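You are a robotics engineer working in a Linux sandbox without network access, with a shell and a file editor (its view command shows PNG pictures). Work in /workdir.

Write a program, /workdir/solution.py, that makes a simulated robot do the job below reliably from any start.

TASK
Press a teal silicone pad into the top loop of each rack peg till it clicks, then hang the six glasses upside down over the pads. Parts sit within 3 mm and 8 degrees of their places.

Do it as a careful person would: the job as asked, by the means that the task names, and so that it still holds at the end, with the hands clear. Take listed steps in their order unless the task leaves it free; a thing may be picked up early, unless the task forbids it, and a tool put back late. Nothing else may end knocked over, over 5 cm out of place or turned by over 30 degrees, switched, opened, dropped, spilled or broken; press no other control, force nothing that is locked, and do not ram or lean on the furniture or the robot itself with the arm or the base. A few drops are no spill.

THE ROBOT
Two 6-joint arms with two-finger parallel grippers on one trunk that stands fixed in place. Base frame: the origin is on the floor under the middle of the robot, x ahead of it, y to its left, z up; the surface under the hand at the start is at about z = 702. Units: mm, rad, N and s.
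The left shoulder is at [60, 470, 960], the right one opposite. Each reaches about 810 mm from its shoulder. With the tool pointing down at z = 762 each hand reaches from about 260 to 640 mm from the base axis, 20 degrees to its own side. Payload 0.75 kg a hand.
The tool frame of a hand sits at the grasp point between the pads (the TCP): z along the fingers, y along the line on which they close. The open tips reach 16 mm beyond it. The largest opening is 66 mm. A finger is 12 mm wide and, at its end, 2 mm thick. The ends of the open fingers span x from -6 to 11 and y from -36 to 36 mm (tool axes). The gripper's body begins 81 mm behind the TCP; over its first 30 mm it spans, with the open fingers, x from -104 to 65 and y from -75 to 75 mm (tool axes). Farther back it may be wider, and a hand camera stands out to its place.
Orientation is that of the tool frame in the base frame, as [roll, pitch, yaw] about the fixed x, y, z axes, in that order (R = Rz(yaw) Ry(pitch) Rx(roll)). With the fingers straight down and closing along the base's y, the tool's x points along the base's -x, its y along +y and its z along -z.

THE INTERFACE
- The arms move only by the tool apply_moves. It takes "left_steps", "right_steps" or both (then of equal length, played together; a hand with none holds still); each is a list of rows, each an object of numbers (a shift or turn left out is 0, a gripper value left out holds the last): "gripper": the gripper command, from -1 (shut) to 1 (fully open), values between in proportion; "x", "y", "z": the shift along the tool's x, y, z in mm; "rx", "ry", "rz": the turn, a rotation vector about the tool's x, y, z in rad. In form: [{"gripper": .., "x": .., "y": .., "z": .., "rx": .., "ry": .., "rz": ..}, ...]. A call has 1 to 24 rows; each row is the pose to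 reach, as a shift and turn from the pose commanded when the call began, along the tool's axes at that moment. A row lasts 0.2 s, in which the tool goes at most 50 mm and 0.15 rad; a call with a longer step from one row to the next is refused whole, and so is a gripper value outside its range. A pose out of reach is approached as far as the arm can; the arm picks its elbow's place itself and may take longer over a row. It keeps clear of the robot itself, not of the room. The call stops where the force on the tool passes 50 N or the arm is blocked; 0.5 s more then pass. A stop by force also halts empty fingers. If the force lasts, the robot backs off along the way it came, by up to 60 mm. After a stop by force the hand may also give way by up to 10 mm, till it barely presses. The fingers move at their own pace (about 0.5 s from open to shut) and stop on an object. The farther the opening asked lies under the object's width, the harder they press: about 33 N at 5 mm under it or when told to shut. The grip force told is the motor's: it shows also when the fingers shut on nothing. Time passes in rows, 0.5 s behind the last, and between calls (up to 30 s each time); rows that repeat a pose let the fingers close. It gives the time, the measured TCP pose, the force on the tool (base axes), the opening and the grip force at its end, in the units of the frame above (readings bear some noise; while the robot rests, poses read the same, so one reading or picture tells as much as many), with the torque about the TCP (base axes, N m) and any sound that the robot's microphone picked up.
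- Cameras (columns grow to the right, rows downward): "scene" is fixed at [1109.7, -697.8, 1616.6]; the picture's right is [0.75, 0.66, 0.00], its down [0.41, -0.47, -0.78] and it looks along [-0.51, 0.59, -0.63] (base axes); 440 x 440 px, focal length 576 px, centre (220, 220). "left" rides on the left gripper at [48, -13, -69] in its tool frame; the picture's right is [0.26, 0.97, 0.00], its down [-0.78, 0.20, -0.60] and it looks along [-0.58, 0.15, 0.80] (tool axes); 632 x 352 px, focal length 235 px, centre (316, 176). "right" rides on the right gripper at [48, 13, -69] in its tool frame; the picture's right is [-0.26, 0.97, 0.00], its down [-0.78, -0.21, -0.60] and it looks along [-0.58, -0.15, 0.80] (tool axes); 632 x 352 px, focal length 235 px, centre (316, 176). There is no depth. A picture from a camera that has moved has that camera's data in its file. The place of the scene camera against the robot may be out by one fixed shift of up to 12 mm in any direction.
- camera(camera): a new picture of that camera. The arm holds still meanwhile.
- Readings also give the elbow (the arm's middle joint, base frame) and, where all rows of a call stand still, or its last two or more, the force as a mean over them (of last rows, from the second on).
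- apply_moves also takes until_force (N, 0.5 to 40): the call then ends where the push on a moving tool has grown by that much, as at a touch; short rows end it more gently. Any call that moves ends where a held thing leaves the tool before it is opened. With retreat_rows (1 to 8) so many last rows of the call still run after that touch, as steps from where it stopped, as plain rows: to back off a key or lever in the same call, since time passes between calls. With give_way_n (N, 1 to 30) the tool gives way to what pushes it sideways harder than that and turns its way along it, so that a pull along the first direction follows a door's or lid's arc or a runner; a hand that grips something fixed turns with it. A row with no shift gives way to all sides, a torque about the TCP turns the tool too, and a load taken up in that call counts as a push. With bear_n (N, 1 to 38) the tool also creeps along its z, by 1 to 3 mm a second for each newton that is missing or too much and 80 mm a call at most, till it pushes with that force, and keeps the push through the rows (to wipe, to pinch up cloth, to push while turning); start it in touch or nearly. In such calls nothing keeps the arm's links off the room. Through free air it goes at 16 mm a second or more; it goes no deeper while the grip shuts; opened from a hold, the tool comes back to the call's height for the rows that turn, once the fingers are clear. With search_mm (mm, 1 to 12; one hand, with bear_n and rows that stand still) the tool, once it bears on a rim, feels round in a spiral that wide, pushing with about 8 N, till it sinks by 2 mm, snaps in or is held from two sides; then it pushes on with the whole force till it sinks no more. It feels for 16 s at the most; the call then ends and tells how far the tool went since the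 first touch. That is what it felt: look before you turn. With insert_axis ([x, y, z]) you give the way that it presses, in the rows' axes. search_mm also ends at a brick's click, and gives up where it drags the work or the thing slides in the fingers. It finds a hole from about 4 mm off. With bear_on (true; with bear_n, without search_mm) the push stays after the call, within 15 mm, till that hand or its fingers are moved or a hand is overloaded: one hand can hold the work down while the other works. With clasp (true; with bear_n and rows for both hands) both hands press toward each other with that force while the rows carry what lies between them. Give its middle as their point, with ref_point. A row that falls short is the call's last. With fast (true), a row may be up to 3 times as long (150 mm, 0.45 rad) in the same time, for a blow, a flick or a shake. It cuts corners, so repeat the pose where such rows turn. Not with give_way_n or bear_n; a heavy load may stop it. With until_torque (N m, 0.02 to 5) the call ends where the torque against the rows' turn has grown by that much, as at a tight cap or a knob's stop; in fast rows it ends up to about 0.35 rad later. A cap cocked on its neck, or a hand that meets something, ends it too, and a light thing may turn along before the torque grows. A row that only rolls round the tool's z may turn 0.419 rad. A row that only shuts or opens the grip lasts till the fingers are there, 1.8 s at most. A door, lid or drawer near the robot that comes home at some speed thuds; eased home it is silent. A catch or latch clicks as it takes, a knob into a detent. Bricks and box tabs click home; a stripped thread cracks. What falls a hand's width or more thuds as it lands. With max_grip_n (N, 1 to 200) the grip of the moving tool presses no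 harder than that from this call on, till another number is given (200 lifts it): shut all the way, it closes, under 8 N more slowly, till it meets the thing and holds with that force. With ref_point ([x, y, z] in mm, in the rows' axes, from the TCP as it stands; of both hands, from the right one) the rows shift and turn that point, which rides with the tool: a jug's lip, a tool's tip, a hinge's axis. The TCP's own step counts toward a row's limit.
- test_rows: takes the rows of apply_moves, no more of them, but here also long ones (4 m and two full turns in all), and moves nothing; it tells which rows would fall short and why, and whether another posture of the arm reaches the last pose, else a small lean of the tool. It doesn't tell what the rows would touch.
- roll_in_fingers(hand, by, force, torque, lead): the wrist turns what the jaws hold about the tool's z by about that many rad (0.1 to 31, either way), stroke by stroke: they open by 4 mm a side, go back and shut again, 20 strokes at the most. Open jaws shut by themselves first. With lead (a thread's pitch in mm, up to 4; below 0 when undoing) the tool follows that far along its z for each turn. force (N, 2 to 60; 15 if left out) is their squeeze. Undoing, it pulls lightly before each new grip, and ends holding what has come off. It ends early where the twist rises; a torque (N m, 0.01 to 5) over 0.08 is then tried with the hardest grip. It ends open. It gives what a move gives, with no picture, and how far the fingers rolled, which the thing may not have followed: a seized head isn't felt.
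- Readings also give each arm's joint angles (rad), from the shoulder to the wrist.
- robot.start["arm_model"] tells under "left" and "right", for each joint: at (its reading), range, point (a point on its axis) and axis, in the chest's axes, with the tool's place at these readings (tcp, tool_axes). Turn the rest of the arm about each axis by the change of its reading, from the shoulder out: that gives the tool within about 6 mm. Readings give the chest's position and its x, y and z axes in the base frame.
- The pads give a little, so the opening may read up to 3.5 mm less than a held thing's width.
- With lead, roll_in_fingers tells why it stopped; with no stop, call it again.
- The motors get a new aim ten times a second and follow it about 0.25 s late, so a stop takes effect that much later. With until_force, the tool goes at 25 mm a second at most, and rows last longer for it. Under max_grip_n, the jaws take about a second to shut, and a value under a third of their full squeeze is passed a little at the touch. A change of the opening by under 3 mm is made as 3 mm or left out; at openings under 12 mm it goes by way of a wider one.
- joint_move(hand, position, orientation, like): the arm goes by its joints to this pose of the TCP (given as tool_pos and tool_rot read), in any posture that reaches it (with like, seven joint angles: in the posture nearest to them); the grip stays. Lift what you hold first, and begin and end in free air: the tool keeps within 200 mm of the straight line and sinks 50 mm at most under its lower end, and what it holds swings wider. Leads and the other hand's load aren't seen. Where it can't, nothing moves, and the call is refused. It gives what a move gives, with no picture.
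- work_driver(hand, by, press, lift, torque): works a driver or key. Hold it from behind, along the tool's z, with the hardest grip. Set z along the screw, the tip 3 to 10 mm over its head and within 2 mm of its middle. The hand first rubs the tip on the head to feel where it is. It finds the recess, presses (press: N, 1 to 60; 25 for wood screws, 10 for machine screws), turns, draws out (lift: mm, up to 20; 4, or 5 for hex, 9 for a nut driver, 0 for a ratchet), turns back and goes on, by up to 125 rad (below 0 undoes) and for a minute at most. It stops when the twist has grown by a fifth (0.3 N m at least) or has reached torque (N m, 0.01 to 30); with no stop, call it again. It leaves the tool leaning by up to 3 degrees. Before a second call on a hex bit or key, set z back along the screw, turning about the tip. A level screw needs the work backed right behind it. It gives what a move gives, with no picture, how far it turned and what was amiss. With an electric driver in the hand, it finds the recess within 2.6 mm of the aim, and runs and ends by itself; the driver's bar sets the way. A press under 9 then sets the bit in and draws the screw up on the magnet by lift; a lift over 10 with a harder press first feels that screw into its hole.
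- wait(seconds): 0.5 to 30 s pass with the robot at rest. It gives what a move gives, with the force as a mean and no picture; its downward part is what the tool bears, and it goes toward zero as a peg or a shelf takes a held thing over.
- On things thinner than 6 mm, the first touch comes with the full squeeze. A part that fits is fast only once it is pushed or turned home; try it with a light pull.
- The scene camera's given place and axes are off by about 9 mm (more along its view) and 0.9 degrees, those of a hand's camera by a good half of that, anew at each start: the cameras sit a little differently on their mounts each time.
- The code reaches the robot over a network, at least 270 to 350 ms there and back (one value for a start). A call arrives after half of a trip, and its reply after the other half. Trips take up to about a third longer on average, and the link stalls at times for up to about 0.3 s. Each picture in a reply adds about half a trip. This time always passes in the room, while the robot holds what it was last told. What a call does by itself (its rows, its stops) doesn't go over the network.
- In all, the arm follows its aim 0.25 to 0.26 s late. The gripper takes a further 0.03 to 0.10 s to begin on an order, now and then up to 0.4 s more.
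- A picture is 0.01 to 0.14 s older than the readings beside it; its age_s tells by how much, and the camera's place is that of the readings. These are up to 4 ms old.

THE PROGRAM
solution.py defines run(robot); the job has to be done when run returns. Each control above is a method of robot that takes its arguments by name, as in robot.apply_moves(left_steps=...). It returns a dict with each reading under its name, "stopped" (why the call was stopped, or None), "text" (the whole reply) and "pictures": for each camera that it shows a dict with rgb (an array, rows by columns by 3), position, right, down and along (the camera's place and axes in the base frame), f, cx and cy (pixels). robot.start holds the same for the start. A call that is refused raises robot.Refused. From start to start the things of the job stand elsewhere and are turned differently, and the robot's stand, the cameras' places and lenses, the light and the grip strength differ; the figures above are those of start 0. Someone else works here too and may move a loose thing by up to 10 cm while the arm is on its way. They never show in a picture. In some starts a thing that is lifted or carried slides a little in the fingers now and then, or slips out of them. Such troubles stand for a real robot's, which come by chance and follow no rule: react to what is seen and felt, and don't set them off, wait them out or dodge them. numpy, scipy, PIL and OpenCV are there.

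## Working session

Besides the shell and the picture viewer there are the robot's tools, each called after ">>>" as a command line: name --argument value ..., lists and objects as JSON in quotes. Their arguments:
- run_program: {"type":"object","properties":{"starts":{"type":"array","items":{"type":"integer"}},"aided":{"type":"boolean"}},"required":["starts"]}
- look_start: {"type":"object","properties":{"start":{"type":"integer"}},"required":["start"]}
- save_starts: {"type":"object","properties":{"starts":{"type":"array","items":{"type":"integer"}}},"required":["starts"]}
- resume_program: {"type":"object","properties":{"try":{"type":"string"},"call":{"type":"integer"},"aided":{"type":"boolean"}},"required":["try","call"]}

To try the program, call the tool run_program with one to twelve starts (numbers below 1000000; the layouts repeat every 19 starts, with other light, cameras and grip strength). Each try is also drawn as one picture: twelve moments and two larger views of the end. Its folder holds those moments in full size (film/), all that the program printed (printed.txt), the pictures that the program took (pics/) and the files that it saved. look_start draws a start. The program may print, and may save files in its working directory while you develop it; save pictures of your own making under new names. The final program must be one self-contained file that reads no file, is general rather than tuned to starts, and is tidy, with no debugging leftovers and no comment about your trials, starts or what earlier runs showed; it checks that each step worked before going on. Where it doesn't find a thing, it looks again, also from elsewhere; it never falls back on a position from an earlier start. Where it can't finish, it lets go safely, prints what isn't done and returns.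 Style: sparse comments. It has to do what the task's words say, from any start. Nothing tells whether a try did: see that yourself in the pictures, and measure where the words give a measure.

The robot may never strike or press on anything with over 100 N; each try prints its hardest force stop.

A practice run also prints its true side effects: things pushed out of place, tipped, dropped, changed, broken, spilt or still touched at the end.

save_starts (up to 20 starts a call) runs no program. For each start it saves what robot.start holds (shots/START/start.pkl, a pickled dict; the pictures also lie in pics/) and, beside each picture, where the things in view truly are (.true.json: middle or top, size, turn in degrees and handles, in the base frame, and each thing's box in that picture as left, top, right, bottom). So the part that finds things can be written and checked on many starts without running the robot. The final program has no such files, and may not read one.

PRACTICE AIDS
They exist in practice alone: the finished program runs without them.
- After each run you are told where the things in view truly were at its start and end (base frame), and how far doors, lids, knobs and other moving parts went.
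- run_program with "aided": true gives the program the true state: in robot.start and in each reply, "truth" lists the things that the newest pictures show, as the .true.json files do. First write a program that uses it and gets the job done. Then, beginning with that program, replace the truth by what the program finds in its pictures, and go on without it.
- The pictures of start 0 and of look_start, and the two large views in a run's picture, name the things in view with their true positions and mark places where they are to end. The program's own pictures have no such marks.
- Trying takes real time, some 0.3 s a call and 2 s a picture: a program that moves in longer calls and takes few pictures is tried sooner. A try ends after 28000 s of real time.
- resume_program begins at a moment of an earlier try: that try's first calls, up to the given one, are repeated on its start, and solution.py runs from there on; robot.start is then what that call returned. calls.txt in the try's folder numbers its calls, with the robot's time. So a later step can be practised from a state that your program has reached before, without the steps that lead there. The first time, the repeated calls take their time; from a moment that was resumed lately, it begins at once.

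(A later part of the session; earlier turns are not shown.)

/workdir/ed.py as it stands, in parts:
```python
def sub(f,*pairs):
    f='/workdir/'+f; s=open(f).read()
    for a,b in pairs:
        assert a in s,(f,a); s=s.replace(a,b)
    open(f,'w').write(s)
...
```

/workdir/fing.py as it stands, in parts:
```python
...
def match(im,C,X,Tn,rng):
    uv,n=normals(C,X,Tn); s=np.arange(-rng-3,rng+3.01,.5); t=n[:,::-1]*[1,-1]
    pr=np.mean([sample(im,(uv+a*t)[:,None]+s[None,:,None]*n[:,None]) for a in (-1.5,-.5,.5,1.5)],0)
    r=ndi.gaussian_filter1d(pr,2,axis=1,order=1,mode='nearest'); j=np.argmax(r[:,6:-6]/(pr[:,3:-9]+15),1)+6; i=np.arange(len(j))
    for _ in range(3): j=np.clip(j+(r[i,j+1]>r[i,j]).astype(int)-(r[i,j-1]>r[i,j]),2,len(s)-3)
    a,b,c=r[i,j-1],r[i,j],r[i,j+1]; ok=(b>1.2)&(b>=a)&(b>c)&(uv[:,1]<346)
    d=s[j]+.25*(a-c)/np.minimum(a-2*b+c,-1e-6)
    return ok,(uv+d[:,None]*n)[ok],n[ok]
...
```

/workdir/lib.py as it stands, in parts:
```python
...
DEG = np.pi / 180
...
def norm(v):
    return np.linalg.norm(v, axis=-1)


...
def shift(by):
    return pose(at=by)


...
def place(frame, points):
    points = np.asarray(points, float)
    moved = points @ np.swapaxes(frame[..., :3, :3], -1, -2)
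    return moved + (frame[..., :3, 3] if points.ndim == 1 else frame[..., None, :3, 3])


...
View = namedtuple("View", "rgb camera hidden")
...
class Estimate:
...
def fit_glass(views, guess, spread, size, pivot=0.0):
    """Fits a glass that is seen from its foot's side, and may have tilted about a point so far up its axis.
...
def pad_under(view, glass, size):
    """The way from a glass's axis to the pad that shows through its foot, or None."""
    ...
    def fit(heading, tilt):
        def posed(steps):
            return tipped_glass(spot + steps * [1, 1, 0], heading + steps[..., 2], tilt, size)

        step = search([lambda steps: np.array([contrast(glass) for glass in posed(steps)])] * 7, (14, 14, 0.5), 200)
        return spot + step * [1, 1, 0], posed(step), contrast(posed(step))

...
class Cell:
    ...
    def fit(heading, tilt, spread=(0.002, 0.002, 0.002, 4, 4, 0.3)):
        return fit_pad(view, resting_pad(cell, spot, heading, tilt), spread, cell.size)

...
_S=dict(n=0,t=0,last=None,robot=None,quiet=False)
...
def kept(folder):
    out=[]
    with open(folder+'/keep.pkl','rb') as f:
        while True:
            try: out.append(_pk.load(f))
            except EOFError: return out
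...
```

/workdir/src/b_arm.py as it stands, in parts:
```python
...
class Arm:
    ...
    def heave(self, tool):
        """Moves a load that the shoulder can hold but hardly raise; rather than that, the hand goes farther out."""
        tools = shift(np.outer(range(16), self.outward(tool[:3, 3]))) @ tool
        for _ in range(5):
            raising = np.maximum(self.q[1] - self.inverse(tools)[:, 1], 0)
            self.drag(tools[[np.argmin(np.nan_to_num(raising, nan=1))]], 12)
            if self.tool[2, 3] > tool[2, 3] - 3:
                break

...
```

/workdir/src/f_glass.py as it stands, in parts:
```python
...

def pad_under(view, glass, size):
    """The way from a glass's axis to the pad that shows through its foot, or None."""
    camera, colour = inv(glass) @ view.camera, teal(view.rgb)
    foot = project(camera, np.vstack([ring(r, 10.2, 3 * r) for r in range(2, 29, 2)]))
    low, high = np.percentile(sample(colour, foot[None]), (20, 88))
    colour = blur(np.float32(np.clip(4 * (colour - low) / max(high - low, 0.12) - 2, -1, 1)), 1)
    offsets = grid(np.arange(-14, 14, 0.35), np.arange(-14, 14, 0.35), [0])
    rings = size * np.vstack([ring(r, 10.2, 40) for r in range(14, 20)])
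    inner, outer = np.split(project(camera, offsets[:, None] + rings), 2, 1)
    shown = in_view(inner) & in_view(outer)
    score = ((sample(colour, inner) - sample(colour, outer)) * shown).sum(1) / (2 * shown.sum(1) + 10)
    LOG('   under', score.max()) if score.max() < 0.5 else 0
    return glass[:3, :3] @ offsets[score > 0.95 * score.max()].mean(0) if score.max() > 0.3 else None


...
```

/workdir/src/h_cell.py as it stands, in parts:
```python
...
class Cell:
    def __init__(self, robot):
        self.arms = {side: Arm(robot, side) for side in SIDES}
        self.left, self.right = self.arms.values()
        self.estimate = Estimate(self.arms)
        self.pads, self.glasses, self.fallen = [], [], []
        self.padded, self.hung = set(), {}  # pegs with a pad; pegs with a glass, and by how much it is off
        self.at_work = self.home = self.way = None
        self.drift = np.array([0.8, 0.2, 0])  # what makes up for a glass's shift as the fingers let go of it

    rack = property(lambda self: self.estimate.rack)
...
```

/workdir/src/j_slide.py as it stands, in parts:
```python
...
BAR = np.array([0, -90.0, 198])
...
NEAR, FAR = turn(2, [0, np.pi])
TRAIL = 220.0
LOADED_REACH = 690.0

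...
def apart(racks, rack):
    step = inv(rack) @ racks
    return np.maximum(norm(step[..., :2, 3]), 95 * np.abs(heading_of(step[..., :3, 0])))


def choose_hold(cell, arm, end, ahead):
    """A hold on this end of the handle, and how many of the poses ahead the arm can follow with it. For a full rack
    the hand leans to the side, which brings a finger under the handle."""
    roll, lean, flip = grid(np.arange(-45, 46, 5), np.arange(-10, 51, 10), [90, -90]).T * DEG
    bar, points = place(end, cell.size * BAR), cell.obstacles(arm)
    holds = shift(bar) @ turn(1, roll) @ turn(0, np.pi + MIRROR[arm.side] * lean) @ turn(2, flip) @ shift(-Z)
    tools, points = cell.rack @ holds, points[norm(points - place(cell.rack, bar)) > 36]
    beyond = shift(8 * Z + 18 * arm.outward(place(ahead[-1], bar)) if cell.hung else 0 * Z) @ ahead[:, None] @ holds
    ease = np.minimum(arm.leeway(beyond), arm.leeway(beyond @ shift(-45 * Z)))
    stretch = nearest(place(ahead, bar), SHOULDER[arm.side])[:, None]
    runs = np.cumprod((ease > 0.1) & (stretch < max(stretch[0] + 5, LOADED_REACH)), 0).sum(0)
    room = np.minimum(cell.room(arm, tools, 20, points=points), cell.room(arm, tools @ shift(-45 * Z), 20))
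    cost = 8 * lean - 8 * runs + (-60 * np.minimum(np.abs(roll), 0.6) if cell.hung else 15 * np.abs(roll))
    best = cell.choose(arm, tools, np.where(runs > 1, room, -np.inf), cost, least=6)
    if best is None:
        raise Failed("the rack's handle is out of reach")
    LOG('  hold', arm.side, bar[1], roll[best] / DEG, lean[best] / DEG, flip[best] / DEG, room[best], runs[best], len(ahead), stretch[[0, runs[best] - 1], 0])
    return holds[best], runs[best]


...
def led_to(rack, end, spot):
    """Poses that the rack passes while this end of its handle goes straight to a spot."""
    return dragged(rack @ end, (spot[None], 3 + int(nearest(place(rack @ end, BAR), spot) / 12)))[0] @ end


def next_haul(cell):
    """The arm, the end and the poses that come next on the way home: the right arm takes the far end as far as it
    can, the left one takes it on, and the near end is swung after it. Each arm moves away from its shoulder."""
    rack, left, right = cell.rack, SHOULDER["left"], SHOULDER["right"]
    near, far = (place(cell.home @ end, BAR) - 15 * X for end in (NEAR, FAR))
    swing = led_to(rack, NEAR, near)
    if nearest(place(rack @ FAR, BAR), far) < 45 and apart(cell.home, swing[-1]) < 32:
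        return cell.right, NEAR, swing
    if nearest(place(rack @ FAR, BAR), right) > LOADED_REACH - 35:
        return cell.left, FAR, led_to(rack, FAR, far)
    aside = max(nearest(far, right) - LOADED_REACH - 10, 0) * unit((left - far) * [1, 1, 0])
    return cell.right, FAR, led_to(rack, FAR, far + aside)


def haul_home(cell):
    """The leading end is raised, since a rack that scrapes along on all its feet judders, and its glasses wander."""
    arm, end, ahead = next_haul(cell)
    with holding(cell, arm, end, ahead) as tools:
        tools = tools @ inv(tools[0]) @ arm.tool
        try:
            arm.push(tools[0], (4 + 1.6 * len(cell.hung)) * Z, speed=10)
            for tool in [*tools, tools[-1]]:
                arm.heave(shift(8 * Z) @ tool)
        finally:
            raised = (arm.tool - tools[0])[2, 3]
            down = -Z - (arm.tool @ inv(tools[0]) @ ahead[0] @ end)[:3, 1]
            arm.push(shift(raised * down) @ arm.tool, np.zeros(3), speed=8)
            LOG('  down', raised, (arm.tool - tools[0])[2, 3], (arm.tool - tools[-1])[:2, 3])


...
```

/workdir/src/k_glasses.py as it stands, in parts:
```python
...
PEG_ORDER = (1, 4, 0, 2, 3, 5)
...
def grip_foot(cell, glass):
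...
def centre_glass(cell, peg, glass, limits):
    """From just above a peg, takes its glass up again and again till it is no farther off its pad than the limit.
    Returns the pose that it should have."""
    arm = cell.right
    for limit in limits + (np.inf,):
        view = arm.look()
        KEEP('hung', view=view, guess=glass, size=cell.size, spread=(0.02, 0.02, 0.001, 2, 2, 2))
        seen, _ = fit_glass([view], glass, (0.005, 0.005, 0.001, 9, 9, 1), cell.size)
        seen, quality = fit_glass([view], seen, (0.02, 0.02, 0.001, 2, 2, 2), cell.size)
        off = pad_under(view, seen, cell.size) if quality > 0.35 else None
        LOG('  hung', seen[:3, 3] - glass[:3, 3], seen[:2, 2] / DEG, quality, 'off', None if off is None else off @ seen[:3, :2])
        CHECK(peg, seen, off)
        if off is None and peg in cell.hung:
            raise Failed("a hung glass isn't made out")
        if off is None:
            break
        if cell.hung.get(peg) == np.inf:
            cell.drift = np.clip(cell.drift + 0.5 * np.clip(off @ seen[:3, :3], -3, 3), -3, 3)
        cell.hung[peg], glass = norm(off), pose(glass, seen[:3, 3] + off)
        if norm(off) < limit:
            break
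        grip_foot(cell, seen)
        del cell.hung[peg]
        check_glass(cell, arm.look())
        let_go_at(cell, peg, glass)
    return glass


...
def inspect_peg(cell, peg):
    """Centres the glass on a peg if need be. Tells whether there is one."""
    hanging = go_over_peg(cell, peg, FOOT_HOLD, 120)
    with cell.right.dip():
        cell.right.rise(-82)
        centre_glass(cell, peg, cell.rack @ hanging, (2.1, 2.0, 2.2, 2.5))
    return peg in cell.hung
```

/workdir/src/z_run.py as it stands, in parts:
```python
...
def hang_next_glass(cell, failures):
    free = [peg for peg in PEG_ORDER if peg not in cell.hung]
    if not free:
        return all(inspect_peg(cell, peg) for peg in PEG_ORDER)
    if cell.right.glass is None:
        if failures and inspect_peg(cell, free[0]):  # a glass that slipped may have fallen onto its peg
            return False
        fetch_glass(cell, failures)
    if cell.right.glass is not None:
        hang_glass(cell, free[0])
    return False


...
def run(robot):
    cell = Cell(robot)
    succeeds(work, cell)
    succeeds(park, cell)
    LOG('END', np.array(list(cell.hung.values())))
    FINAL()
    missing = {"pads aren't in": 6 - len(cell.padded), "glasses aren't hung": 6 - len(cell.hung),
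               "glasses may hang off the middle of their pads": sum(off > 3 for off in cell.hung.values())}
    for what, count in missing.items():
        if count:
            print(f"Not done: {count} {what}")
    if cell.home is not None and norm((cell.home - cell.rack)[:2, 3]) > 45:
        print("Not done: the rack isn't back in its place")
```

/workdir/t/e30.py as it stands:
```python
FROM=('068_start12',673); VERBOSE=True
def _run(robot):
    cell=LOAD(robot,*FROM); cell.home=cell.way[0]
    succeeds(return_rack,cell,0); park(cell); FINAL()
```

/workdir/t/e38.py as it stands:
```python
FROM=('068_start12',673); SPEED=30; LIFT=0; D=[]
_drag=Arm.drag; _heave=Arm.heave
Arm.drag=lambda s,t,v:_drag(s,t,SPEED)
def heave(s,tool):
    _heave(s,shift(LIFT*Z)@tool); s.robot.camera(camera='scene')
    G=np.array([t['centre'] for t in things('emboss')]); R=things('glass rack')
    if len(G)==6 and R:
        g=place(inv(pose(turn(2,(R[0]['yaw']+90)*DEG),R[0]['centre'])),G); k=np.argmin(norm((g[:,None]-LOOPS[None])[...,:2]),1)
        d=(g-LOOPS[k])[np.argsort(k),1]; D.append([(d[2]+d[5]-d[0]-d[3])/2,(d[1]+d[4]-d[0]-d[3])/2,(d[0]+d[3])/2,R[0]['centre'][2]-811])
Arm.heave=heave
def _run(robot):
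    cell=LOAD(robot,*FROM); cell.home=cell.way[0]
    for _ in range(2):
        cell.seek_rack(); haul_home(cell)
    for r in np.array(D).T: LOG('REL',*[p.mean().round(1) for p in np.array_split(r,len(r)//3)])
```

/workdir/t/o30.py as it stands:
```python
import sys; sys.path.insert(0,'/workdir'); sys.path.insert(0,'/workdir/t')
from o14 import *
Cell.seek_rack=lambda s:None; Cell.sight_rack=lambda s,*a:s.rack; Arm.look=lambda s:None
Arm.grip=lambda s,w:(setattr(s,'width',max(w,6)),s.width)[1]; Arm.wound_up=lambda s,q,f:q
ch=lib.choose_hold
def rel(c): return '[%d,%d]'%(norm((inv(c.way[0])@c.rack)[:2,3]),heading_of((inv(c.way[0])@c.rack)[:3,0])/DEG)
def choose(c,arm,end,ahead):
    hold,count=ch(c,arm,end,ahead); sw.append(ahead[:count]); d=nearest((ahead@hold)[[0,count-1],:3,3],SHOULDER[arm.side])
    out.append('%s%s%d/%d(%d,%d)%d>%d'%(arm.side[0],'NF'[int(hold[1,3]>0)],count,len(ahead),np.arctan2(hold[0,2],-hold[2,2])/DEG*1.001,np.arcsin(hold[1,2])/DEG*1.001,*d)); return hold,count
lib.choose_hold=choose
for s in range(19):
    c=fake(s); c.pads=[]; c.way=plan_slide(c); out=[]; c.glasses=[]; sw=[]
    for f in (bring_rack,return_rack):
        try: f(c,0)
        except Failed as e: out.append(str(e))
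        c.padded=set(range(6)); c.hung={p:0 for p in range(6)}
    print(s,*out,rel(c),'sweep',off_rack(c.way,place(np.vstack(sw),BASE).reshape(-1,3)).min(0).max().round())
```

>>> resume_program --try "068_start12" --call 673 --aided true

```text
start 12: the program ran to its end; ended at 1756 s after 96 calls; force stops 0; side effects: drip tray was pushed out of place; picture: runs/090_start12/film.png
truly, at the start (base frame, mm): embossed glass middle [375.0, 415.0, 748.0], turned -102.0 degrees; embossed glass middle [510.0, 428.0, 748.0], turned -69.0 degrees; embossed glass middle [401.0, 299.0, 748.0], turned 99.0 degrees; embossed glass middle [557.0, 191.0, 748.0], turned 30.0 degrees; embossed glass middle [520.0, 316.0, 748.0], turned -84.0 degrees; embossed glass middle [758.0, 328.0, 748.0], turned -66.0 degrees; silicone pad middle [624.0, -192.0, 704.0], turned -137.0 degrees; silicone pad middle [509.0, -183.0, 704.0], turned 108.0 degrees; silicone pad middle [404.0, -7.0, 704.0], turned 83.0 degrees; silicone pad middle [584.0, -353.0, 704.0], turned 80.0 degrees; silicone pad middle [450.0, -90.0, 704.0], turned -59.0 degrees; silicone pad middle [476.0, -311.0, 704.0], turned -98.0 degrees; glass rack middle [593.0, 11.0, 811.0], turned -78.0 degrees; drip tray middle [593.0, 11.0, 704.0], turned -78.0 degrees
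truly, at the end (base frame, mm): embossed glass middle [574.0, -15.0, 831.0], turned -168.0 degrees; embossed glass middle [624.0, 66.0, 831.0], turned -172.0 degrees; embossed glass middle [465.0, 53.0, 831.0], turned -171.0 degrees; embossed glass middle [515.0, 134.0, 831.0], turned 15.0 degrees; embossed glass middle [522.0, -97.0, 831.0], turned -131.0 degrees; embossed glass middle [415.0, -28.0, 831.0], turned 78.0 degrees; glass rack middle [525.0, 27.0, 811.0], turned -122.0 degrees; drip tray middle [524.0, 26.0, 704.0], turned -122.0 degrees; empty cake cup middle [869.0, 225.0, 714.0], turned -76.0 degrees; desiccant sachet middle [896.0, 179.0, 700.0]; folded paper middle [741.0, -219.0, 710.0], its own corners [[704.0, -291.0, 696.0], [772.0, -207.0, 697.0], [729.0, -187.0, 715.0], [700.0, -288.0, 698.0]], 100% lying open
```

```bash
cd /workdir && sed -i 's/SPEED=4/SPEED=30/' t/e38.py && python build.py t/e38.py
```

```text
(no output)
```

>>> resume_program --try "068_start12" --call 673 --aided true

```text
start 12: the program ran to its end; ended at 1679 s after 94 calls; force stops 0; side effects: drip tray was pushed out of place; picture: runs/091_start12/film.png
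truly, at the start (base frame, mm): embossed glass middle [375.0, 415.0, 748.0], turned -102.0 degrees; embossed glass middle [510.0, 428.0, 748.0], turned -69.0 degrees; embossed glass middle [401.0, 299.0, 748.0], turned 99.0 degrees; embossed glass middle [557.0, 191.0, 748.0], turned 30.0 degrees; embossed glass middle [520.0, 316.0, 748.0], turned -84.0 degrees; embossed glass middle [758.0, 328.0, 748.0], turned -66.0 degrees; silicone pad middle [624.0, -192.0, 704.0], turned -137.0 degrees; silicone pad middle [509.0, -183.0, 704.0], turned 108.0 degrees; silicone pad middle [404.0, -7.0, 704.0], turned 83.0 degrees; silicone pad middle [584.0, -353.0, 704.0], turned 80.0 degrees; silicone pad middle [450.0, -90.0, 704.0], turned -59.0 degrees; silicone pad middle [476.0, -311.0, 704.0], turned -98.0 degrees; glass rack middle [593.0, 11.0, 811.0], turned -78.0 degrees; drip tray middle [593.0, 11.0, 704.0], turned -78.0 degrees
truly, at the end (base frame, mm): embossed glass middle [574.0, -10.0, 831.0], turned -168.0 degrees; embossed glass middle [624.0, 71.0, 831.0], turned -172.0 degrees; embossed glass middle [465.0, 59.0, 831.0], turned -171.0 degrees; embossed glass middle [515.0, 140.0, 831.0], turned 15.0 degrees; embossed glass middle [524.0, -91.0, 831.0], turned -130.0 degrees; embossed glass middle [416.0, -23.0, 831.0], turned 79.0 degrees; glass rack middle [525.0, 32.0, 811.0], turned -122.0 degrees; drip tray middle [524.0, 31.0, 704.0], turned -122.0 degrees; empty cake cup middle [869.0, 225.0, 714.0], turned -76.0 degrees; desiccant sachet middle [896.0, 179.0, 700.0]; folded paper middle [741.0, -219.0, 710.0], its own corners [[704.0, -291.0, 696.0], [772.0, -207.0, 697.0], [729.0, -187.0, 715.0], [700.0, -288.0, 698.0]], 100% lying open
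```

```bash
cd /workdir && grep -a REL runs/09[01]*/log.txt
```

```text
runs/090_start12/log.txt:769 1756 REL -0.3 -0.4 -0.9 -1.2 -1.3 -1.5 -1.5 -1.9 -2.1 -2.5
runs/090_start12/log.txt:769 1756 REL 0.0 0.5 0.3 0.3 0.3 0.4 0.5 0.2 0.4 0.2
runs/090_start12/log.txt:769 1756 REL -1.1 -1.6 -1.6 -1.4 -1.6 -1.6 -1.3 -1.8 -2.2 -2.3
runs/090_start12/log.txt:769 1756 REL 3.7 3.7 4.0 4.3 4.7 6.0 3.7 4.3 4.7 5.7
runs/091_start12/log.txt:767 1679 REL -0.2 -0.3 -0.2 -0.6 -0.4 -0.6 -0.8 -0.6 -1.0 -1.3
runs/091_start12/log.txt:767 1679 REL 0.4 0.3 0.3 0.0 0.7 0.2 0.2 0.5 0.3 0.4
runs/091_start12/log.txt:767 1679 REL -1.1 -1.3 -1.7 -1.2 -1.6 -1.9 -2.0 -1.6 -1.8 -2.4
runs/091_start12/log.txt:767 1679 REL 3.7 3.7 4.7 4.7 5.7 6.7 6.0 4.7 5.0 6.7
```

```bash
cd /workdir && sed -i 's/SPEED=30; LIFT=0/SPEED=60; LIFT=1/; s/len(r)\/\/3/len(r)\/\/2/' t/e38.py && sed -i 's/spot) \/ 12)))/spot) \/ 25)))/' src/j_slide.py && python build.py t/e38.py
```

```text
(no output)
```

>>> resume_program --try "068_start12" --call 673 --aided true

```text
start 12: the program ran to its end; ended at 1640 s after 68 calls; force stops 0; side effects: drip tray was pushed out of place; picture: runs/092_start12/film.png
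truly, at the start (base frame, mm): embossed glass middle [375.0, 415.0, 748.0], turned -102.0 degrees; embossed glass middle [510.0, 428.0, 748.0], turned -69.0 degrees; embossed glass middle [401.0, 299.0, 748.0], turned 99.0 degrees; embossed glass middle [557.0, 191.0, 748.0], turned 30.0 degrees; embossed glass middle [520.0, 316.0, 748.0], turned -84.0 degrees; embossed glass middle [758.0, 328.0, 748.0], turned -66.0 degrees; silicone pad middle [624.0, -192.0, 704.0], turned -137.0 degrees; silicone pad middle [509.0, -183.0, 704.0], turned 108.0 degrees; silicone pad middle [404.0, -7.0, 704.0], turned 83.0 degrees; silicone pad middle [584.0, -353.0, 704.0], turned 80.0 degrees; silicone pad middle [450.0, -90.0, 704.0], turned -59.0 degrees; silicone pad middle [476.0, -311.0, 704.0], turned -98.0 degrees; glass rack middle [593.0, 11.0, 811.0], turned -78.0 degrees; drip tray middle [593.0, 11.0, 704.0], turned -78.0 degrees
truly, at the end (base frame, mm): embossed glass middle [572.0, -16.0, 831.0], turned -168.0 degrees; embossed glass middle [622.0, 64.0, 831.0], turned -173.0 degrees; embossed glass middle [463.0, 53.0, 831.0], turned -172.0 degrees; embossed glass middle [514.0, 134.0, 831.0], turned 14.0 degrees; embossed glass middle [522.0, -96.0, 831.0], turned -130.0 degrees; embossed glass middle [414.0, -27.0, 831.0], turned 79.0 degrees; glass rack middle [523.0, 26.0, 811.0], turned -122.0 degrees; drip tray middle [522.0, 25.0, 704.0], turned -122.0 degrees; empty cake cup middle [869.0, 225.0, 714.0], turned -76.0 degrees; desiccant sachet middle [896.0, 179.0, 700.0]; folded paper middle [741.0, -219.0, 710.0], its own corners [[704.0, -291.0, 696.0], [772.0, -207.0, 697.0], [729.0, -187.0, 715.0], [700.0, -288.0, 698.0]], 100% lying open
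```

```bash
cd /workdir && grep -a "REL\|!" runs/092*/log.txt
```

```text
741 1640 REL -0.3 -0.1 -0.1 -0.4 -0.5 -0.5 -0.3 -0.0 -0.4
741 1640 REL 0.2 0.0 0.6 0.2 0.3 0.3 0.2 0.6 0.1
741 1640 REL -0.7 -0.9 -1.2 -1.5 -2.0 -1.3 -1.8 -1.8 -2.0
741 1640 REL 5.0 4.5 5.0 6.0 4.5 4.0 5.0 6.0 6.0
```

```bash
cd /workdir && sed -i 's/nan=1))\]\], 12)/nan=1))]], 60)/' src/b_arm.py && sed -i 's/shift(8 \* Z) @ tool/shift(9 * Z) @ tool/' src/j_slide.py && python build.py && timeout 550 python t/o30.py | sed 's/rN16[^ ]* //'; sed -i 's/VERBOSE=True/VERBOSE=False/' t/e30.py; python build.py t/e30.py
```

```text
0 rF10/15(35,20)488>656 lF6/6(35,10)598>610 rN6/6(35,10)591>643 [8,-11] sweep 40.0
1 rF5/8(35,20)543>623 rF2/5(-40,30)632>645 rN8/8(35,-10)475>565 [9,-7] sweep 12.0
2 rF12/19(35,20)473>672 lF8/8(35,10)475>484 rN5/7(35,20)642>682 [17,-21] sweep 74.0
3 rF7/7(-35,30)544>660 rN8/8(35,-10)490>572 [16,-12] sweep 46.0
4 rF6/10(35,20)544>644 the rack's handle is out of reach [147,-52] sweep 27.0
5 rF10/15(35,20)488>657 lF6/6(35,10)579>585 rN7/7(35,10)594>670 [8,-13] sweep 47.0
6 rF11/18(35,20)489>671 lF8/8(35,10)555>598 rN5/8(35,30)653>688 the rack's handle is out of reach [29,-25] sweep 86.0
7 rF6/9(35,20)544>641 the rack's handle is out of reach [115,-49] sweep 7.0
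8 rF6/7(35,20)544>632 rN8/8(35,-10)462>545 [13,-10] sweep 30.0
9 rF7/8(-35,20)504>620 rN8/8(35,-10)450>525 [10,-8] sweep 23.0
10 rF11/16(35,20)484>672 lF6/6(35,10)551>571 rN6/6(35,10)607>664 [8,-11] sweep 54.0
11 rF10/12(40,20)490>664 rN7/7(35,-10)502>599 [11,-4] sweep 14.0
12 rF10/14(40,20)492>670 lF6/6(35,10)602>621 rN7/7(35,10)590>664 [8,-12] sweep 47.0
13 rF11/18(35,20)476>661 lF8/8(35,10)510>519 rN6/6(35,20)635>685 [7,-11] sweep 64.0
14 rF10/15(35,20)489>659 lF6/6(35,10)596>611 rN6/6(35,10)595>650 [8,-11] sweep 44.0
15 rF10/14(35,20)494>663 lF5/5(35,10)628>641 rN7/7(35,0)578>654 [8,-12] sweep 39.0
16 rF8/12(35,20)516>652 lF5/5(35,10)607>606 rN7/7(35,0)566>632 [9,-12] sweep 35.0
17 rF10/14(35,20)486>655 lF5/5(35,10)586>582 rN7/7(35,0)571>643 [7,-12] sweep 36.0
18 rF9/11(35,20)491>658 rN7/7(35,-10)495>592 [11,-4] sweep 10.0
```

>>> resume_program --try "068_start12" --call 673 --aided true

```text
start 12: the program ran to its end; ended at 1712 s after 90 calls; force stops 0; side effects: none; picture: runs/093_start12/film.png
truly, at the start (base frame, mm): embossed glass middle [375.0, 415.0, 748.0], turned -102.0 degrees; embossed glass middle [510.0, 428.0, 748.0], turned -69.0 degrees; embossed glass middle [401.0, 299.0, 748.0], turned 99.0 degrees; embossed glass middle [557.0, 191.0, 748.0], turned 30.0 degrees; embossed glass middle [520.0, 316.0, 748.0], turned -84.0 degrees; embossed glass middle [758.0, 328.0, 748.0], turned -66.0 degrees; silicone pad middle [624.0, -192.0, 704.0], turned -137.0 degrees; silicone pad middle [509.0, -183.0, 704.0], turned 108.0 degrees; silicone pad middle [404.0, -7.0, 704.0], turned 83.0 degrees; silicone pad middle [584.0, -353.0, 704.0], turned 80.0 degrees; silicone pad middle [450.0, -90.0, 704.0], turned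 -59.0 degrees; silicone pad middle [476.0, -311.0, 704.0], turned -98.0 degrees; glass rack middle [593.0, 11.0, 811.0], turned -78.0 degrees; drip tray middle [593.0, 11.0, 704.0], turned -78.0 degrees
truly, at the end (base frame, mm): embossed glass middle [658.0, -24.0, 831.0], turned -134.0 degrees; embossed glass middle [655.0, 70.0, 831.0], turned -139.0 degrees; embossed glass middle [529.0, -29.0, 831.0], turned -137.0 degrees; embossed glass middle [525.0, 66.0, 831.0], turned 48.0 degrees; embossed glass middle [662.0, -118.0, 831.0], turned -95.0 degrees; embossed glass middle [534.0, -123.0, 831.0], turned 113.0 degrees
truly, parts that move: tea box flap turns from 0 (shut) to 160 (open) degrees: 134.4 at the start, 134.4 to 134.4 on the way, 134.4 at the end
```

```bash
cd /workdir && ./S 093_start12
```

```text
/workdir/runs/093_start12
677 1519 slide: off 314.05 [383.02 -227.56] -30.13
678 1519 OFFS [384,-227,811] -120 0  [[0,-1],[-1,0],[0,-1],[-1,1],[-2,0],[-1,0]] 180
678 1519 hold right 89.97 -40 20 90 7.55 10 14 [487.98 667.86]
700 1572 down 13.57 -0.23 [7.54 12.05]
705 1581 slide: off 136.07 [461.11 -31.44] -23.01
706 1581 OFFS [459,-28,811] -112 0  [[0,-2],[0,0],[1,-1],[-1,0],[-1,0],[0,-1]] 180
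706 1581 hold left 89.93 -35 -10 -90 10.28 6 6 [604.65 623.38]
724 1628 down 13.47 -0.64 [15.03 5.62]
730 1642 slide: off 72.08 [525.34 25.35] -31.72
731 1642 OFFS [525,28,811] -121 0  [[0,-2],[0,-1],[0,-2],[-1,-1],[-2,-1],[0,-2]] 180
731 1642 hold right -89.93 -35 10 90 9.61 7 7 [591.79 661.5 ]
749 1688 down 11.26 -4.19 [4.73 -16.06]
755 1700 slide: off 27.68 [593.8 -20.35] 1.72
756 1700 OFFS [594,-18,811] -88 0  [[0,-1],[0,0],[0,-1],[-2,0],[-2,0],[-1,-1]] 180
763 1710 FINAL [[0.1,-1.1],[-0.5,0.1],[-0.1,-0.6],[-2.4,-0.1],[-2.1,0.1],[-0.7,-0.7]] max 2.43 tilts 180
```

```bash
cd /workdir && python - <<'E'
from ed import *
sub('src/j_slide.py',("spot) / 25)))","spot) / 12)))"),("for tool in [*tools, tools[-1]]:","for tool in [*tools[::2], tools[-1]]:"),
("    near, far = (place(cell.home @ end, BAR) - 15 * X for end in (NEAR, FAR))\n","    near, far = place(cell.home, [BAR + 12 * Y, place(FAR, BAR)]) - 15 * X\n"),
("> LOADED_REACH - 35:","> LOADED_REACH - 75:"),("- LOADED_REACH - 10, 0)","- LOADED_REACH + 5, 0)"))
sub('src/b_arm.py',("range(16), self.outward","range(30), self.outward"))
E
python build.py && timeout 550 python t/o30.py | sed 's/rN16[^ ]* //'
```

```text
0 rF20/28(40,20)488>672 lF9/9(35,10)578>610 rN11/11(35,10)588>650 [4,-9] sweep 55.0
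1 rF10/14(35,20)543>640 rN13/13(35,-10)471>571 [4,-7] sweep 16.0
2 rF24/38(35,20)473>676 lF13/13(35,10)463>484 rN7/10(40,20)643>687 rN2/5(35,20)679>687 [7,-23] sweep 85.0
3 rF12/12(-35,30)544>660 rN15/15(35,-10)490>577 [23,-13] sweep 47.0
4 rF11/19(35,20)544>644 lF9/9(35,10)632>638 rN15/15(35,0)558>656 [10,-17] sweep 44.0
5 rF20/29(35,20)488>667 lF10/10(35,10)562>585 rN12/12(35,10)593>675 [7,-15] sweep 59.0
6 rF21/35(35,20)489>670 lF15/15(35,10)547>598 rN7/13(35,30)652>685 rN2/8(35,30)678>685 rN2/7(35,20)677>685 [30,-23] sweep 96.0
7 rF12/16(40,30)544>658 rN16/16(35,-10)488>610 [6,-7] sweep 30.0
8 rF11/11(-40,30)544>649 rN14/14(35,-10)479>551 [31,-12] sweep 43.0
9 rF14/14(-40,30)504>640 rN12/12(35,-10)470>531 [28,-10] sweep 38.0
10 rF21/31(35,20)484>672 lF11/11(35,10)541>571 rN11/11(35,10)606>671 [5,-13] sweep 65.0
11 rF18/22(35,20)490>662 rN13/13(35,-10)501>605 [13,-1] sweep 26.0
12 rF20/28(40,20)492>672 lF9/9(35,10)590>621 rN13/13(35,10)588>669 [4,-11] sweep 59.0
13 rF23/36(35,20)476>675 lF13/13(35,10)490>519 rN8/9(35,20)635>684 [3,-18] sweep 78.0
14 rF20/29(35,20)489>668 lF10/10(35,10)580>611 rN11/11(35,10)593>657 [3,-10] sweep 57.0
15 rF19/26(40,20)494>669 lF8/8(35,10)613>641 rN13/13(35,0)576>659 [4,-11] sweep 52.0
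16 rF16/23(35,20)516>662 lF8/8(35,10)592>606 rN12/12(35,0)565>638 [4,-12] sweep 38.0
17 rF20/27(35,20)486>665 lF8/8(35,10)569>582 rN11/11(35,0)570>648 [6,-14] sweep 43.0
18 rF18/22(35,20)491>660 rN12/12(35,-10)498>598 [12,-1] sweep 23.0
```

```bash
cd /workdir && python - <<'E'
from ed import *
sub('src/j_slide.py',
("    near, far = place(cell.home, [BAR + 12 * Y, place(FAR, BAR)]) - 15 * X\n","    near, far = (place(cell.home @ end, BAR + 10 * Y) - 17 * X for end in (NEAR, FAR))\n"),
("> LOADED_REACH - 75:","> HAUL_REACH - 65:"),("- LOADED_REACH + 5, 0)","- HAUL_REACH, 0)"),("LOADED_REACH = 690.0","HAUL_REACH, SWING_REACH = 680.0, 708.0"),
("    runs = np.cumprod((ease > 0.1) & (stretch < max(stretch[0] + 5, LOADED_REACH)), 0).sum(0)\n","    bearable = stretch < max(stretch[0] + 5, SWING_REACH if end is NEAR else HAUL_REACH)\n    runs = np.cumprod((ease > 0.1) & bearable, 0).sum(0)\n"))
sub('src/z_run.py',("norm((cell.home - cell.rack)[:2, 3]) > 45","apart(cell.home, cell.rack) > 47"))
E
python build.py && timeout 550 python t/o30.py | sed 's/rN16[^ ]* //'; grep -a -n "hung\|TRUEOFF\|hang " runs/068_start16/log.txt | tail -32 | cut -c1-150 | head -24
```

```text
0 rF19/27(35,20)488>664 lF9/9(35,10)586>615 rN11/11(35,10)581>647 [1,-11] sweep 50.0
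1 rF12/14(-40,30)543>654 rN12/12(35,-10)485>569 [1,-9] sweep 18.0
2 rF24/37(40,20)473>679 lF13/13(35,10)463>490 rN9/10(40,20)635>699 [3,-21] sweep 83.0
3 rF12/12(-40,30)544>653 rN15/15(35,-10)482>574 [18,-15] sweep 39.0
4 rF12/19(40,20)544>650 lF8/8(35,10)632>645 rN15/15(35,0)551>653 [8,-17] sweep 41.0
5 rF21/29(40,20)488>673 lF9/9(35,10)562>591 rN13/13(35,10)585>673 [4,-14] sweep 57.0
6 rF21/34(35,20)489>673 lF15/15(35,10)548>603 rN10/13(35,30)644>700 [19,-21] sweep 94.0
7 rF12/15(40,30)544>660 rN16/16(35,-10)490>608 [4,-9] sweep 27.0
8 rF10/11(35,20)544>632 rN14/14(35,-10)461>548 [16,-13] sweep 30.0
9 rF13/13(35,20)504>631 rN12/12(35,-10)461>528 [21,-11] sweep 29.0
10 rF21/30(35,20)484>674 lF10/10(35,10)543>576 rN11/11(35,10)598>668 [2,-12] sweep 62.0
11 rF18/21(40,20)490>665 rN12/12(35,-10)503>603 [12,-3] sweep 22.0
12 rF19/27(35,20)492>665 lF9/9(35,10)598>627 rN13/13(35,10)581>667 [3,-13] sweep 53.0
13 rF23/35(40,20)476>677 lF12/12(35,10)491>524 rN10/10(35,20)626>689 [6,-16] sweep 76.0
14 rF20/28(35,20)489>670 lF9/9(35,10)582>616 rN12/12(35,10)584>654 [2,-10] sweep 54.0
15 rF18/25(35,20)494>662 lF8/8(35,10)621>647 rN13/13(35,0)569>657 [2,-13] sweep 46.0
16 rF16/22(35,20)516>664 lF7/7(35,10)594>612 rN12/12(35,0)557>635 [2,-12] sweep 35.0
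17 rF20/26(35,20)486>668 lF7/7(35,10)571>588 rN12/12(35,0)562>646 [4,-13] sweep 39.0
18 rF18/21(35,20)491>661 rN12/12(35,-10)499>596 [11,-3] sweep 19.0
238:501 1059   TRUEOFF 0 [0.31 1.38] err [ 0.21 -0.15] tilt 180 rack [(379.0, -189.0, -124.0)]
253:526 1119 hang 2 -25.0 3.75 0.85
260:544 1160   hung [-0.68  1.14  0.02] [0.36 0.09] 0.54 off [-1.36 -0.49]
261:544 1160   TRUEOFF 2 [-0.99  0.15] err [-0.37 -0.64] tilt 180 rack [(379.0, -189.0, -124.0)]
276:568 1215 hang 3 -23.75 5.02 0.65
283:584 1253   hung [-1.46 -0.25  0.83] [ 0.29 -0.35] 0.53 off [ 0.7  -0.88]
284:584 1253   TRUEOFF 3 [ 0.81 -1.16] err [-0.11  0.28] tilt 180 rack [(379.0, -188.0, -124.0)]
307:630 1356 hang 5 23.75 3.71 0.88
314:647 1396   hung [-0.67  0.47  0.76] [0.2  0.07] 0.54 off [-1.03  0.09]
315:647 1396   TRUEOFF 5 [-1.38  0.3 ] err [ 0.35 -0.21] tilt 180 rack [(379.0, -188.0, -124.0)]
318:648 1400 hang 1 17.5 1.43 0.72
319:652 1411   hung [-1.45 -1.17  1.63] [-0.41  0.16] 0.57 off [0.63 0.63]
320:652 1411   TRUEOFF 1 [0.78 0.63] err [-0.14  0.01] tilt 180 rack [(379.0, -188.0, -124.0)]
321:653 1415 hang 4 -17.5 1.43 0.67
322:658 1428   hung [-1.93  0.6   2.19] [ 0.18 -0.26] 0.55 off [ 1.27 -0.83]
323:658 1428   TRUEOFF 4 [ 0.96 -0.28] err [ 0.3  -0.56] tilt 180 rack [(379.0, -188.0, -124.0)]
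324:659 1432 hang 0 23.75 5.02 0.48
325:664 1445   hung [-0.97 -1.52  2.18] [0.46 0.38] 0.55 off [0.14 1.26]
326:664 1445   TRUEOFF 0 [0.3  1.38] err [-0.16 -0.13] tilt 180 rack [(379.0, -188.0, -124.0)]
327:665 1448 hang 2 -25.0 3.75 0.85
328:668 1454   hung [-3.55  0.5   1.31] [-0.32  0.26] 0.57 off [-0.52 -0.07]
329:668 1454   TRUEOFF 2 [-1.14 -0.84] err [0.62 0.77] tilt 180 rack [(379.0, -188.0, -124.0)]
330:669 1458 hang 3 -23.75 5.02 0.65
331:673 1469   hung [ 1.27  0.65 -4.5 ] [-1.07 -2.31] 0.51 off [-3.66 -0.96]
```

```bash
cd /workdir && grep -n "def search" -A16 src/*.py | cut -d- -f3- ; cat > t/o32.py <<'E'
import sys,glob,json; sys.path.insert(0,'/workdir')
from lib import *
import lib; lib._S['quiet']=True
seen=set()
for f in glob.glob('/workdir/shots/*/pics/*.true.json'):
    t=json.load(open(f)); t=t['things'] if isinstance(t,dict) else t
    for x in t:
        c=x.get('centre')
        if c and c[0]<720 and -150<c[1]<400 and not any(k in x['name'] for k in ('emboss','silicone','rack','drip')): seen.add((int(f.split('/')[3])%19,x['name'],round(c[0],-1),round(c[1],-1)))
print(sorted(seen))
K=[(f[-11:],k) for f in sorted(glob.glob('/workdir/runs/06[78]*')) for k in kept(f) if k['tag']=='hung']
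print(len(K)); out=[]
for f,k in K:
    view=View(*k['view']); g=k['guess']
    s1,q1=fit_glass([view],g,(0.005,0.005,0.001,9,9,1),k['size'])
    s,q=fit_glass([view],s1,(0.02,0.02,0.001,2,2,2),k['size'])
    out.append([*(s-g)[:3,3],*s[:2,2]/DEG,q])
    if abs(out[-1][2])>3 or norm(s[:2,2])>1.2*DEG: print(f,k['n'],np.array(out[-1]),(s1-g)[:3,3],q1)
out=np.array(out); print(out.mean(0),out.std(0))
E
time python t/o32.py
```

```text
src/c_image.py:57:def search(scorers, spread, count=1500):
    """Cross-entropy search about zero, one round for each scorer."""
    random = np.random.default_rng(0)
    mean, cov = np.zeros(len(spread)), spread if np.ndim(spread) == 2 else np.diag(np.square(spread))
    for score in scorers:
        tried = random.multivariate_normal(mean, cov, count)
        best = tried[np.argsort(-score(tried))[:count // 20]]
        mean, cov = best.mean(0), 1.4 * np.cov(best.T)
    return best[0]


# ---- The camera's place on the hand, from the fingers' edges

def finger_edges(width):
    points, tangents = [], []
    for s in (-1, 1):
        for start, way, steps in (((7.77, width / 2 + 1.97, 16), (-0.203, -0.437, 1), -np.linspace(2, 26, 12)),
[(2, 'folded paper', 660.0, -70.0)]
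204
/067_start0 435 [-2.19  1.23 -0.62  1.42 -0.45  0.55] [-0.55  0.86 -0.05] 0.5301349215337281
/067_start0 621 [-2.93  1.68 -1.19  1.31 -0.9   0.51] [-1.18  1.13 -0.14] 0.4972431298604991
/067_start0 720 [-1.43  0.81  0.86  0.55 -2.99  0.51] [-1.46  0.28  1.64] 0.4896685067866744
/067_start0 763 [-0.62 -0.56  3.04 -0.29  0.21  0.54] [-1.64  0.18  2.15] 0.5238153052261298
067_start10 578 [ 0.33 -0.99 -0.31 -0.07  1.24  0.5 ] [ 0.35 -0.64 -0.18] 0.49160693376563486
067_start10 718 [ 8.09 -1.15  2.66 -1.06  1.96  0.53] [ 6.75 -0.13  2.05] 0.49436919486009934
067_start11 617 [-1.63 -1.25  0.14  0.51  1.16  0.51] [-1.52 -0.96  0.23] 0.4977610193779467
067_start11 628 [-1.43 -1.04  0.05  0.41  1.27  0.52] [-1.44 -0.75  0.21] 0.5088578847153754
/067_start5 603 [ 1.61 -0.1   0.74 -2.07  0.71  0.59] [ 1.38 -0.1   1.4 ] 0.555040804893984
/067_start5 622 [ 0.6  -0.55  3.34 -0.54  0.47  0.55] [-0.5   0.48  2.07] 0.5408837973409981
/067_start7 493 [ 1.   -0.17 -6.42 -1.02 -0.36  0.52] [ 0.71  0.37 -5.18] 0.39050863404296166
/067_start7 617 [ 0.13  1.18 -4.2  -0.98 -0.57  0.59] [-0.18  1.02 -3.29] 0.5239115301039262
/067_start7 709 [-4.24  1.73  1.07 -1.56  1.57  0.6 ] [-4.41  2.    1.9 ] 0.5493433369625671
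/067_start7 728 [-4.74 -1.29  2.42 -0.56  2.02  0.57] [-4.92 -0.5   2.7 ] 0.5350622187147401
/067_start8 459 [ 0.74 -2.31 -4.84 -0.02  0.65  0.51] [ 0.51 -0.48 -3.36] 0.46105497396463113
/067_start8 550 [ 0.46  0.44 -1.83 -0.89 -1.07  0.56] [ 0.49 -0.28 -1.36] 0.5522921322070936
/067_start8 626 [-0.39  1.47  1.58  0.36 -1.73  0.6 ] [-0.23  0.97  1.72] 0.556649432831048
/067_start8 632 [-1.8   1.29  1.47 -1.05  1.38  0.63] [-2.05  1.5   1.89] 0.598557679039708
/067_start8 638 [ 1.05  2.09  1.75 -0.67 -2.39  0.54] [0.75 1.6  2.33] 0.5125987964743997
/067_start8 642 [ 0.47  0.6   1.93 -0.86 -1.13  0.52] [0.37 0.11 1.53] 0.49905396030582877
068_start12 639 [-3.89  1.74  2.08  1.11 -0.64  0.58] [-3.73  1.63  1.57] 0.5388856796043269
068_start12 663 [-0.41  1.15  1.04  0.42  1.37  0.5 ] [-1.    2.33  1.92] 0.484568870528649
068_start12 668 [-1.97  2.46  3.03  0.43 -0.24  0.53] [-1.98  2.43  2.83] 0.5086011331709884
068_start12 672 [-0.23 -1.03  3.98 -0.14  0.27  0.53] [-0.2  -1.03  3.77] 0.49356465826009094
068_start15 715 [ 1.71  0.15  1.49 -0.73 -2.37  0.58] [ 1.41 -0.49  1.84] 0.5446956126694753
068_start15 721 [ 1.71  0.6   1.55 -1.74  0.63  0.61] [1.38 0.66 2.08] 0.5853177226006624
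068_start15 736 [ 4.63  0.11  1.59 -1.41 -0.43  0.65] [ 4.32 -0.09  1.75] 0.5990613658939493
068_start16 673 [ 1.27  0.65 -4.5  -1.07 -2.31  0.51] [ 1.31  0.53 -3.22] 0.47885859227458116
068_start16 707 [ 0.65  0.91  5.1   0.31 -0.    0.53] [0.   0.14 0.21] 0.41956499149339715
068_start18 495 [-6.82 -6.46 -5.21  1.11 -0.83  0.15] [-6.16 -6.33 -0.44] 0.1440532146015577
068_start18 589 [ 9.43 14.1  -0.15  1.96  1.91  0.18] [10.11 13.61 -1.04] 0.12927942278118223
068_start18 730 [ 0.37 -2.18 -1.94 -0.11  1.64  0.51] [ 0.03  0.38 -0.3 ] 0.5077310057120271
068_start18 806 [ 0.37 -1.13 -2.19  0.05  1.67  0.48] [-1.24  0.57 -0.58] 0.4706198835631674
068_start18 909 [ 8.44 13.73 -0.53 -1.23  0.22  0.19] [ 8.22 13.94 -0.6 ] 0.15676045081769305
068_start18 972 [-1.65 -0.39  0.52  1.55 -1.3   0.51] [-1.53 -0.78  1.32] 0.49319563820486784
068_start18 977 [ 2.05 -0.86  2.    0.58 -1.39  0.53] [ 2.15 -1.26  1.77] 0.49354921966997756
068_start20 501 [ 2.68 -1.28 -4.31 -0.26 -0.02  0.48] [ 2.43 -0.98 -3.77] 0.4420521398227916
068_start20 725 [-2.41  1.01  0.5   0.66 -1.9   0.51] [-2.53  0.54  1.2 ] 0.49453222790452694
068_start20 730 [ 1.97  0.08  0.24 -2.95  1.26  0.56] [1.54 0.23 1.31] 0.5443247017730051
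068_start21 640 [-1.16  0.65  0.81  0.89 -1.    0.54] [-0.25 -0.16  1.41] 0.5219920253012845
068_start21 737 [ 0.3   0.67  1.61 -1.46  0.16  0.6 ] [-0.1   0.73  1.97] 0.587081608573341
068_start21 752 [ 0.84  1.45  1.73 -1.8  -1.39  0.57] [0.33 1.23 1.62] 0.5317162845753866
068_start32 689 [ 0.97  0.63  2.16  0.35 -1.36  0.54] [1.01 0.37 1.79] 0.5124171998295834
[-0.22  0.13  0.66 -0.01 -0.    0.54] [2.01 1.98 1.53 0.62 0.73 0.05]
real	0m47.829s
user	0m44.931s
sys	0m1.821s
```

```bash
cd /workdir && cat > t/o33.py <<'E'
import sys,glob,json,re; sys.path.insert(0,'/workdir')
from lib import *
import lib; lib._S['quiet']=True
K=[]
for f in sorted(glob.glob('/workdir/runs/06[78]*')):
    T={}
    for l in open(f+'/log.txt'):
        m=re.match(r'(\d+) \d+ +TRUEOFF (\d) \[ *(\S+) +(\S+) *\]',l)
        if m: T[int(m[1])]=(int(m[2]),np.array([float(m[3]),float(m[4])]))
    K+=[(f[-11:],k,*T[k['n']]) for k in kept(f) if k['tag']=='hung' and k['n'] in T and norm(T[k['n']][1])<12]
def ev(fit,show=True):
    out=[]
    for f,k,peg,true in K:
        view=View(*k['view']); g=k['guess']
        s,q=fit(view,g,k['size']); off=pad_under(view,s,k['size'])
        if off is None or q<.35: continue
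        out.append([*(off@s[:3,:2]-true),*(s-g)[:3,3],*s[:2,2]/DEG,q])
        if show and norm(out[-1][:2])>1.6: print(f,k['n'],peg,np.array(out[-1]))
    out=np.array(out); print(len(out),out.mean(0),out.std(0),(norm(out[:,:2])>1.6).sum())
def old(view,g,size):
    s1,q1=fit_glass([view],g,(0.005,0.005,0.001,9,9,1),size)
    return fit_glass([view],s1,(0.02,0.02,0.001,2,2,2),size)
def new(view,g,size):
    s1,q1=fit_glass([view],g,(0.001,0.001,0.001,9,9,.1),size)
    return fit_glass([view],s1,(0.007,0.007,0.001,2,2,1),size)
def new2(view,g,size):
    s1,q1=fit_glass([view],g,(0.001,0.001,0.001,9,9,.1),size)
    return max([fit_glass([view],shift(dz*Z)@s,(0.007,0.007,0.001,2,2,1),size) for s,dz in ((s1,-1.5),(s1,2),(g,.5))],key=lambda f:f[1])
if __name__=='__main__':
    for f in (old,new,new2): ev(f)
E
time python t/o33.py
```

```text
/067_start8 414 4 [-1.76  0.49  0.02 -1.2   1.03 -0.22  0.7   0.6 ]
068_start16 673 3 [-4.47  0.19  1.27  0.65 -4.5  -1.07 -2.31  0.51]
068_start16 694 3 [-2.24 -0.61 -6.89 -6.28  2.05 -0.47 -0.52  0.58]
068_start18 956 1 [-0.13 -1.77  0.54 -2.55  2.34 -0.39  0.49  0.52]
068_start32 431 1 [-1.51 -1.01  0.62  0.38 -0.16 -0.17 -0.48  0.55]
192 [-0.14 -0.08 -0.28  0.04  0.75 -0.03 -0.03  0.54] [0.63 0.5  1.77 1.35 1.47 0.6  0.71 0.03] 5
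/067_start8 414 4 [-1.7   0.55 -0.   -0.99  0.89 -0.04  0.48  0.58]
068_start16 673 3 [-3.52  0.88  1.33  0.51 -3.23 -0.02  0.13  0.48]
068_start16 694 3 [-2.24 -0.61 -6.93 -6.28  1.98 -0.4  -0.42  0.56]
068_start18 956 1 [-0.11 -1.63  0.45 -2.61  2.21 -0.25  0.42  0.5 ]
068_start32 431 1 [-1.53 -0.9   0.55  0.21 -0.18 -0.06 -0.22  0.54]
191 [-0.14 -0.1  -0.31  0.05  0.76  0.03  0.02  0.53] [0.59 0.48 1.71 1.28 1.18 0.24 0.28 0.03] 5
/067_start8 414 4 [-1.7   0.49  0.01 -1.15  0.99 -0.15  0.64  0.59]
068_start16 694 3 [-2.22 -0.68 -6.94 -6.34  2.   -0.4  -0.36  0.57]
068_start18 956 1 [-0.12 -1.73  0.48 -2.52  2.34 -0.29  0.42  0.51]
068_start32 431 1 [-1.47 -0.8   0.52  0.18 -0.16 -0.05 -0.23  0.54]
192 [-0.15 -0.11 -0.29  0.03  0.89  0.04  0.02  0.54] [0.53 0.48 1.7  1.29 1.34 0.24 0.27 0.03] 4
real	3m35.888s
user	3m32.290s
sys	0m10.442s
```

```bash
cd /workdir && python - <<'E'
from ed import *
sub('src/k_glasses.py',("""        seen, _ = fit_glass([view], glass, (0.005, 0.005, 0.001, 9, 9, 1), cell.size)
        seen, quality = fit_glass([view], seen, (0.02, 0.02, 0.001, 2, 2, 2), cell.size)
""","""        seen, quality = fit_hung_glass(view, glass, cell.size)
"""),("""        grip_foot(cell, seen)
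        del cell.hung[peg]
""","""        cell.regrips += 1
        grip_foot(cell, seen)
        del cell.hung[peg]
"""))
sub('src/f_glass.py',("def pad_under(",'''def fit_hung_glass(view, guess, size):
    rough, _ = fit_glass([view], guess, (0.001, 0.001, 0.001, 9, 9, 0.1), size)
    fits = [fit_glass([view], first, (0.008, 0.008, 0.001, 2, 2, 1), size)
            for first in (guess, shift(-1.5 * Z) @ rough, shift(2 * Z) @ rough)]
    return max(fits, key=lambda fit: fit[1])


def pad_under('''))
sub('src/z_run.py',("        return all(inspect_peg(cell, peg) for peg in PEG_ORDER)\n","        cell.regrips = 0\n        return all(inspect_peg(cell, peg) for peg in PEG_ORDER) and not cell.regrips\n"))
sub('src/h_cell.py',("        self.at_work = self.home = self.way = None\n","        self.at_work = self.home = self.way = None\n        self.regrips = 0\n"))
E
python build.py; cp -r src src_094
```

```text
(no output)
```

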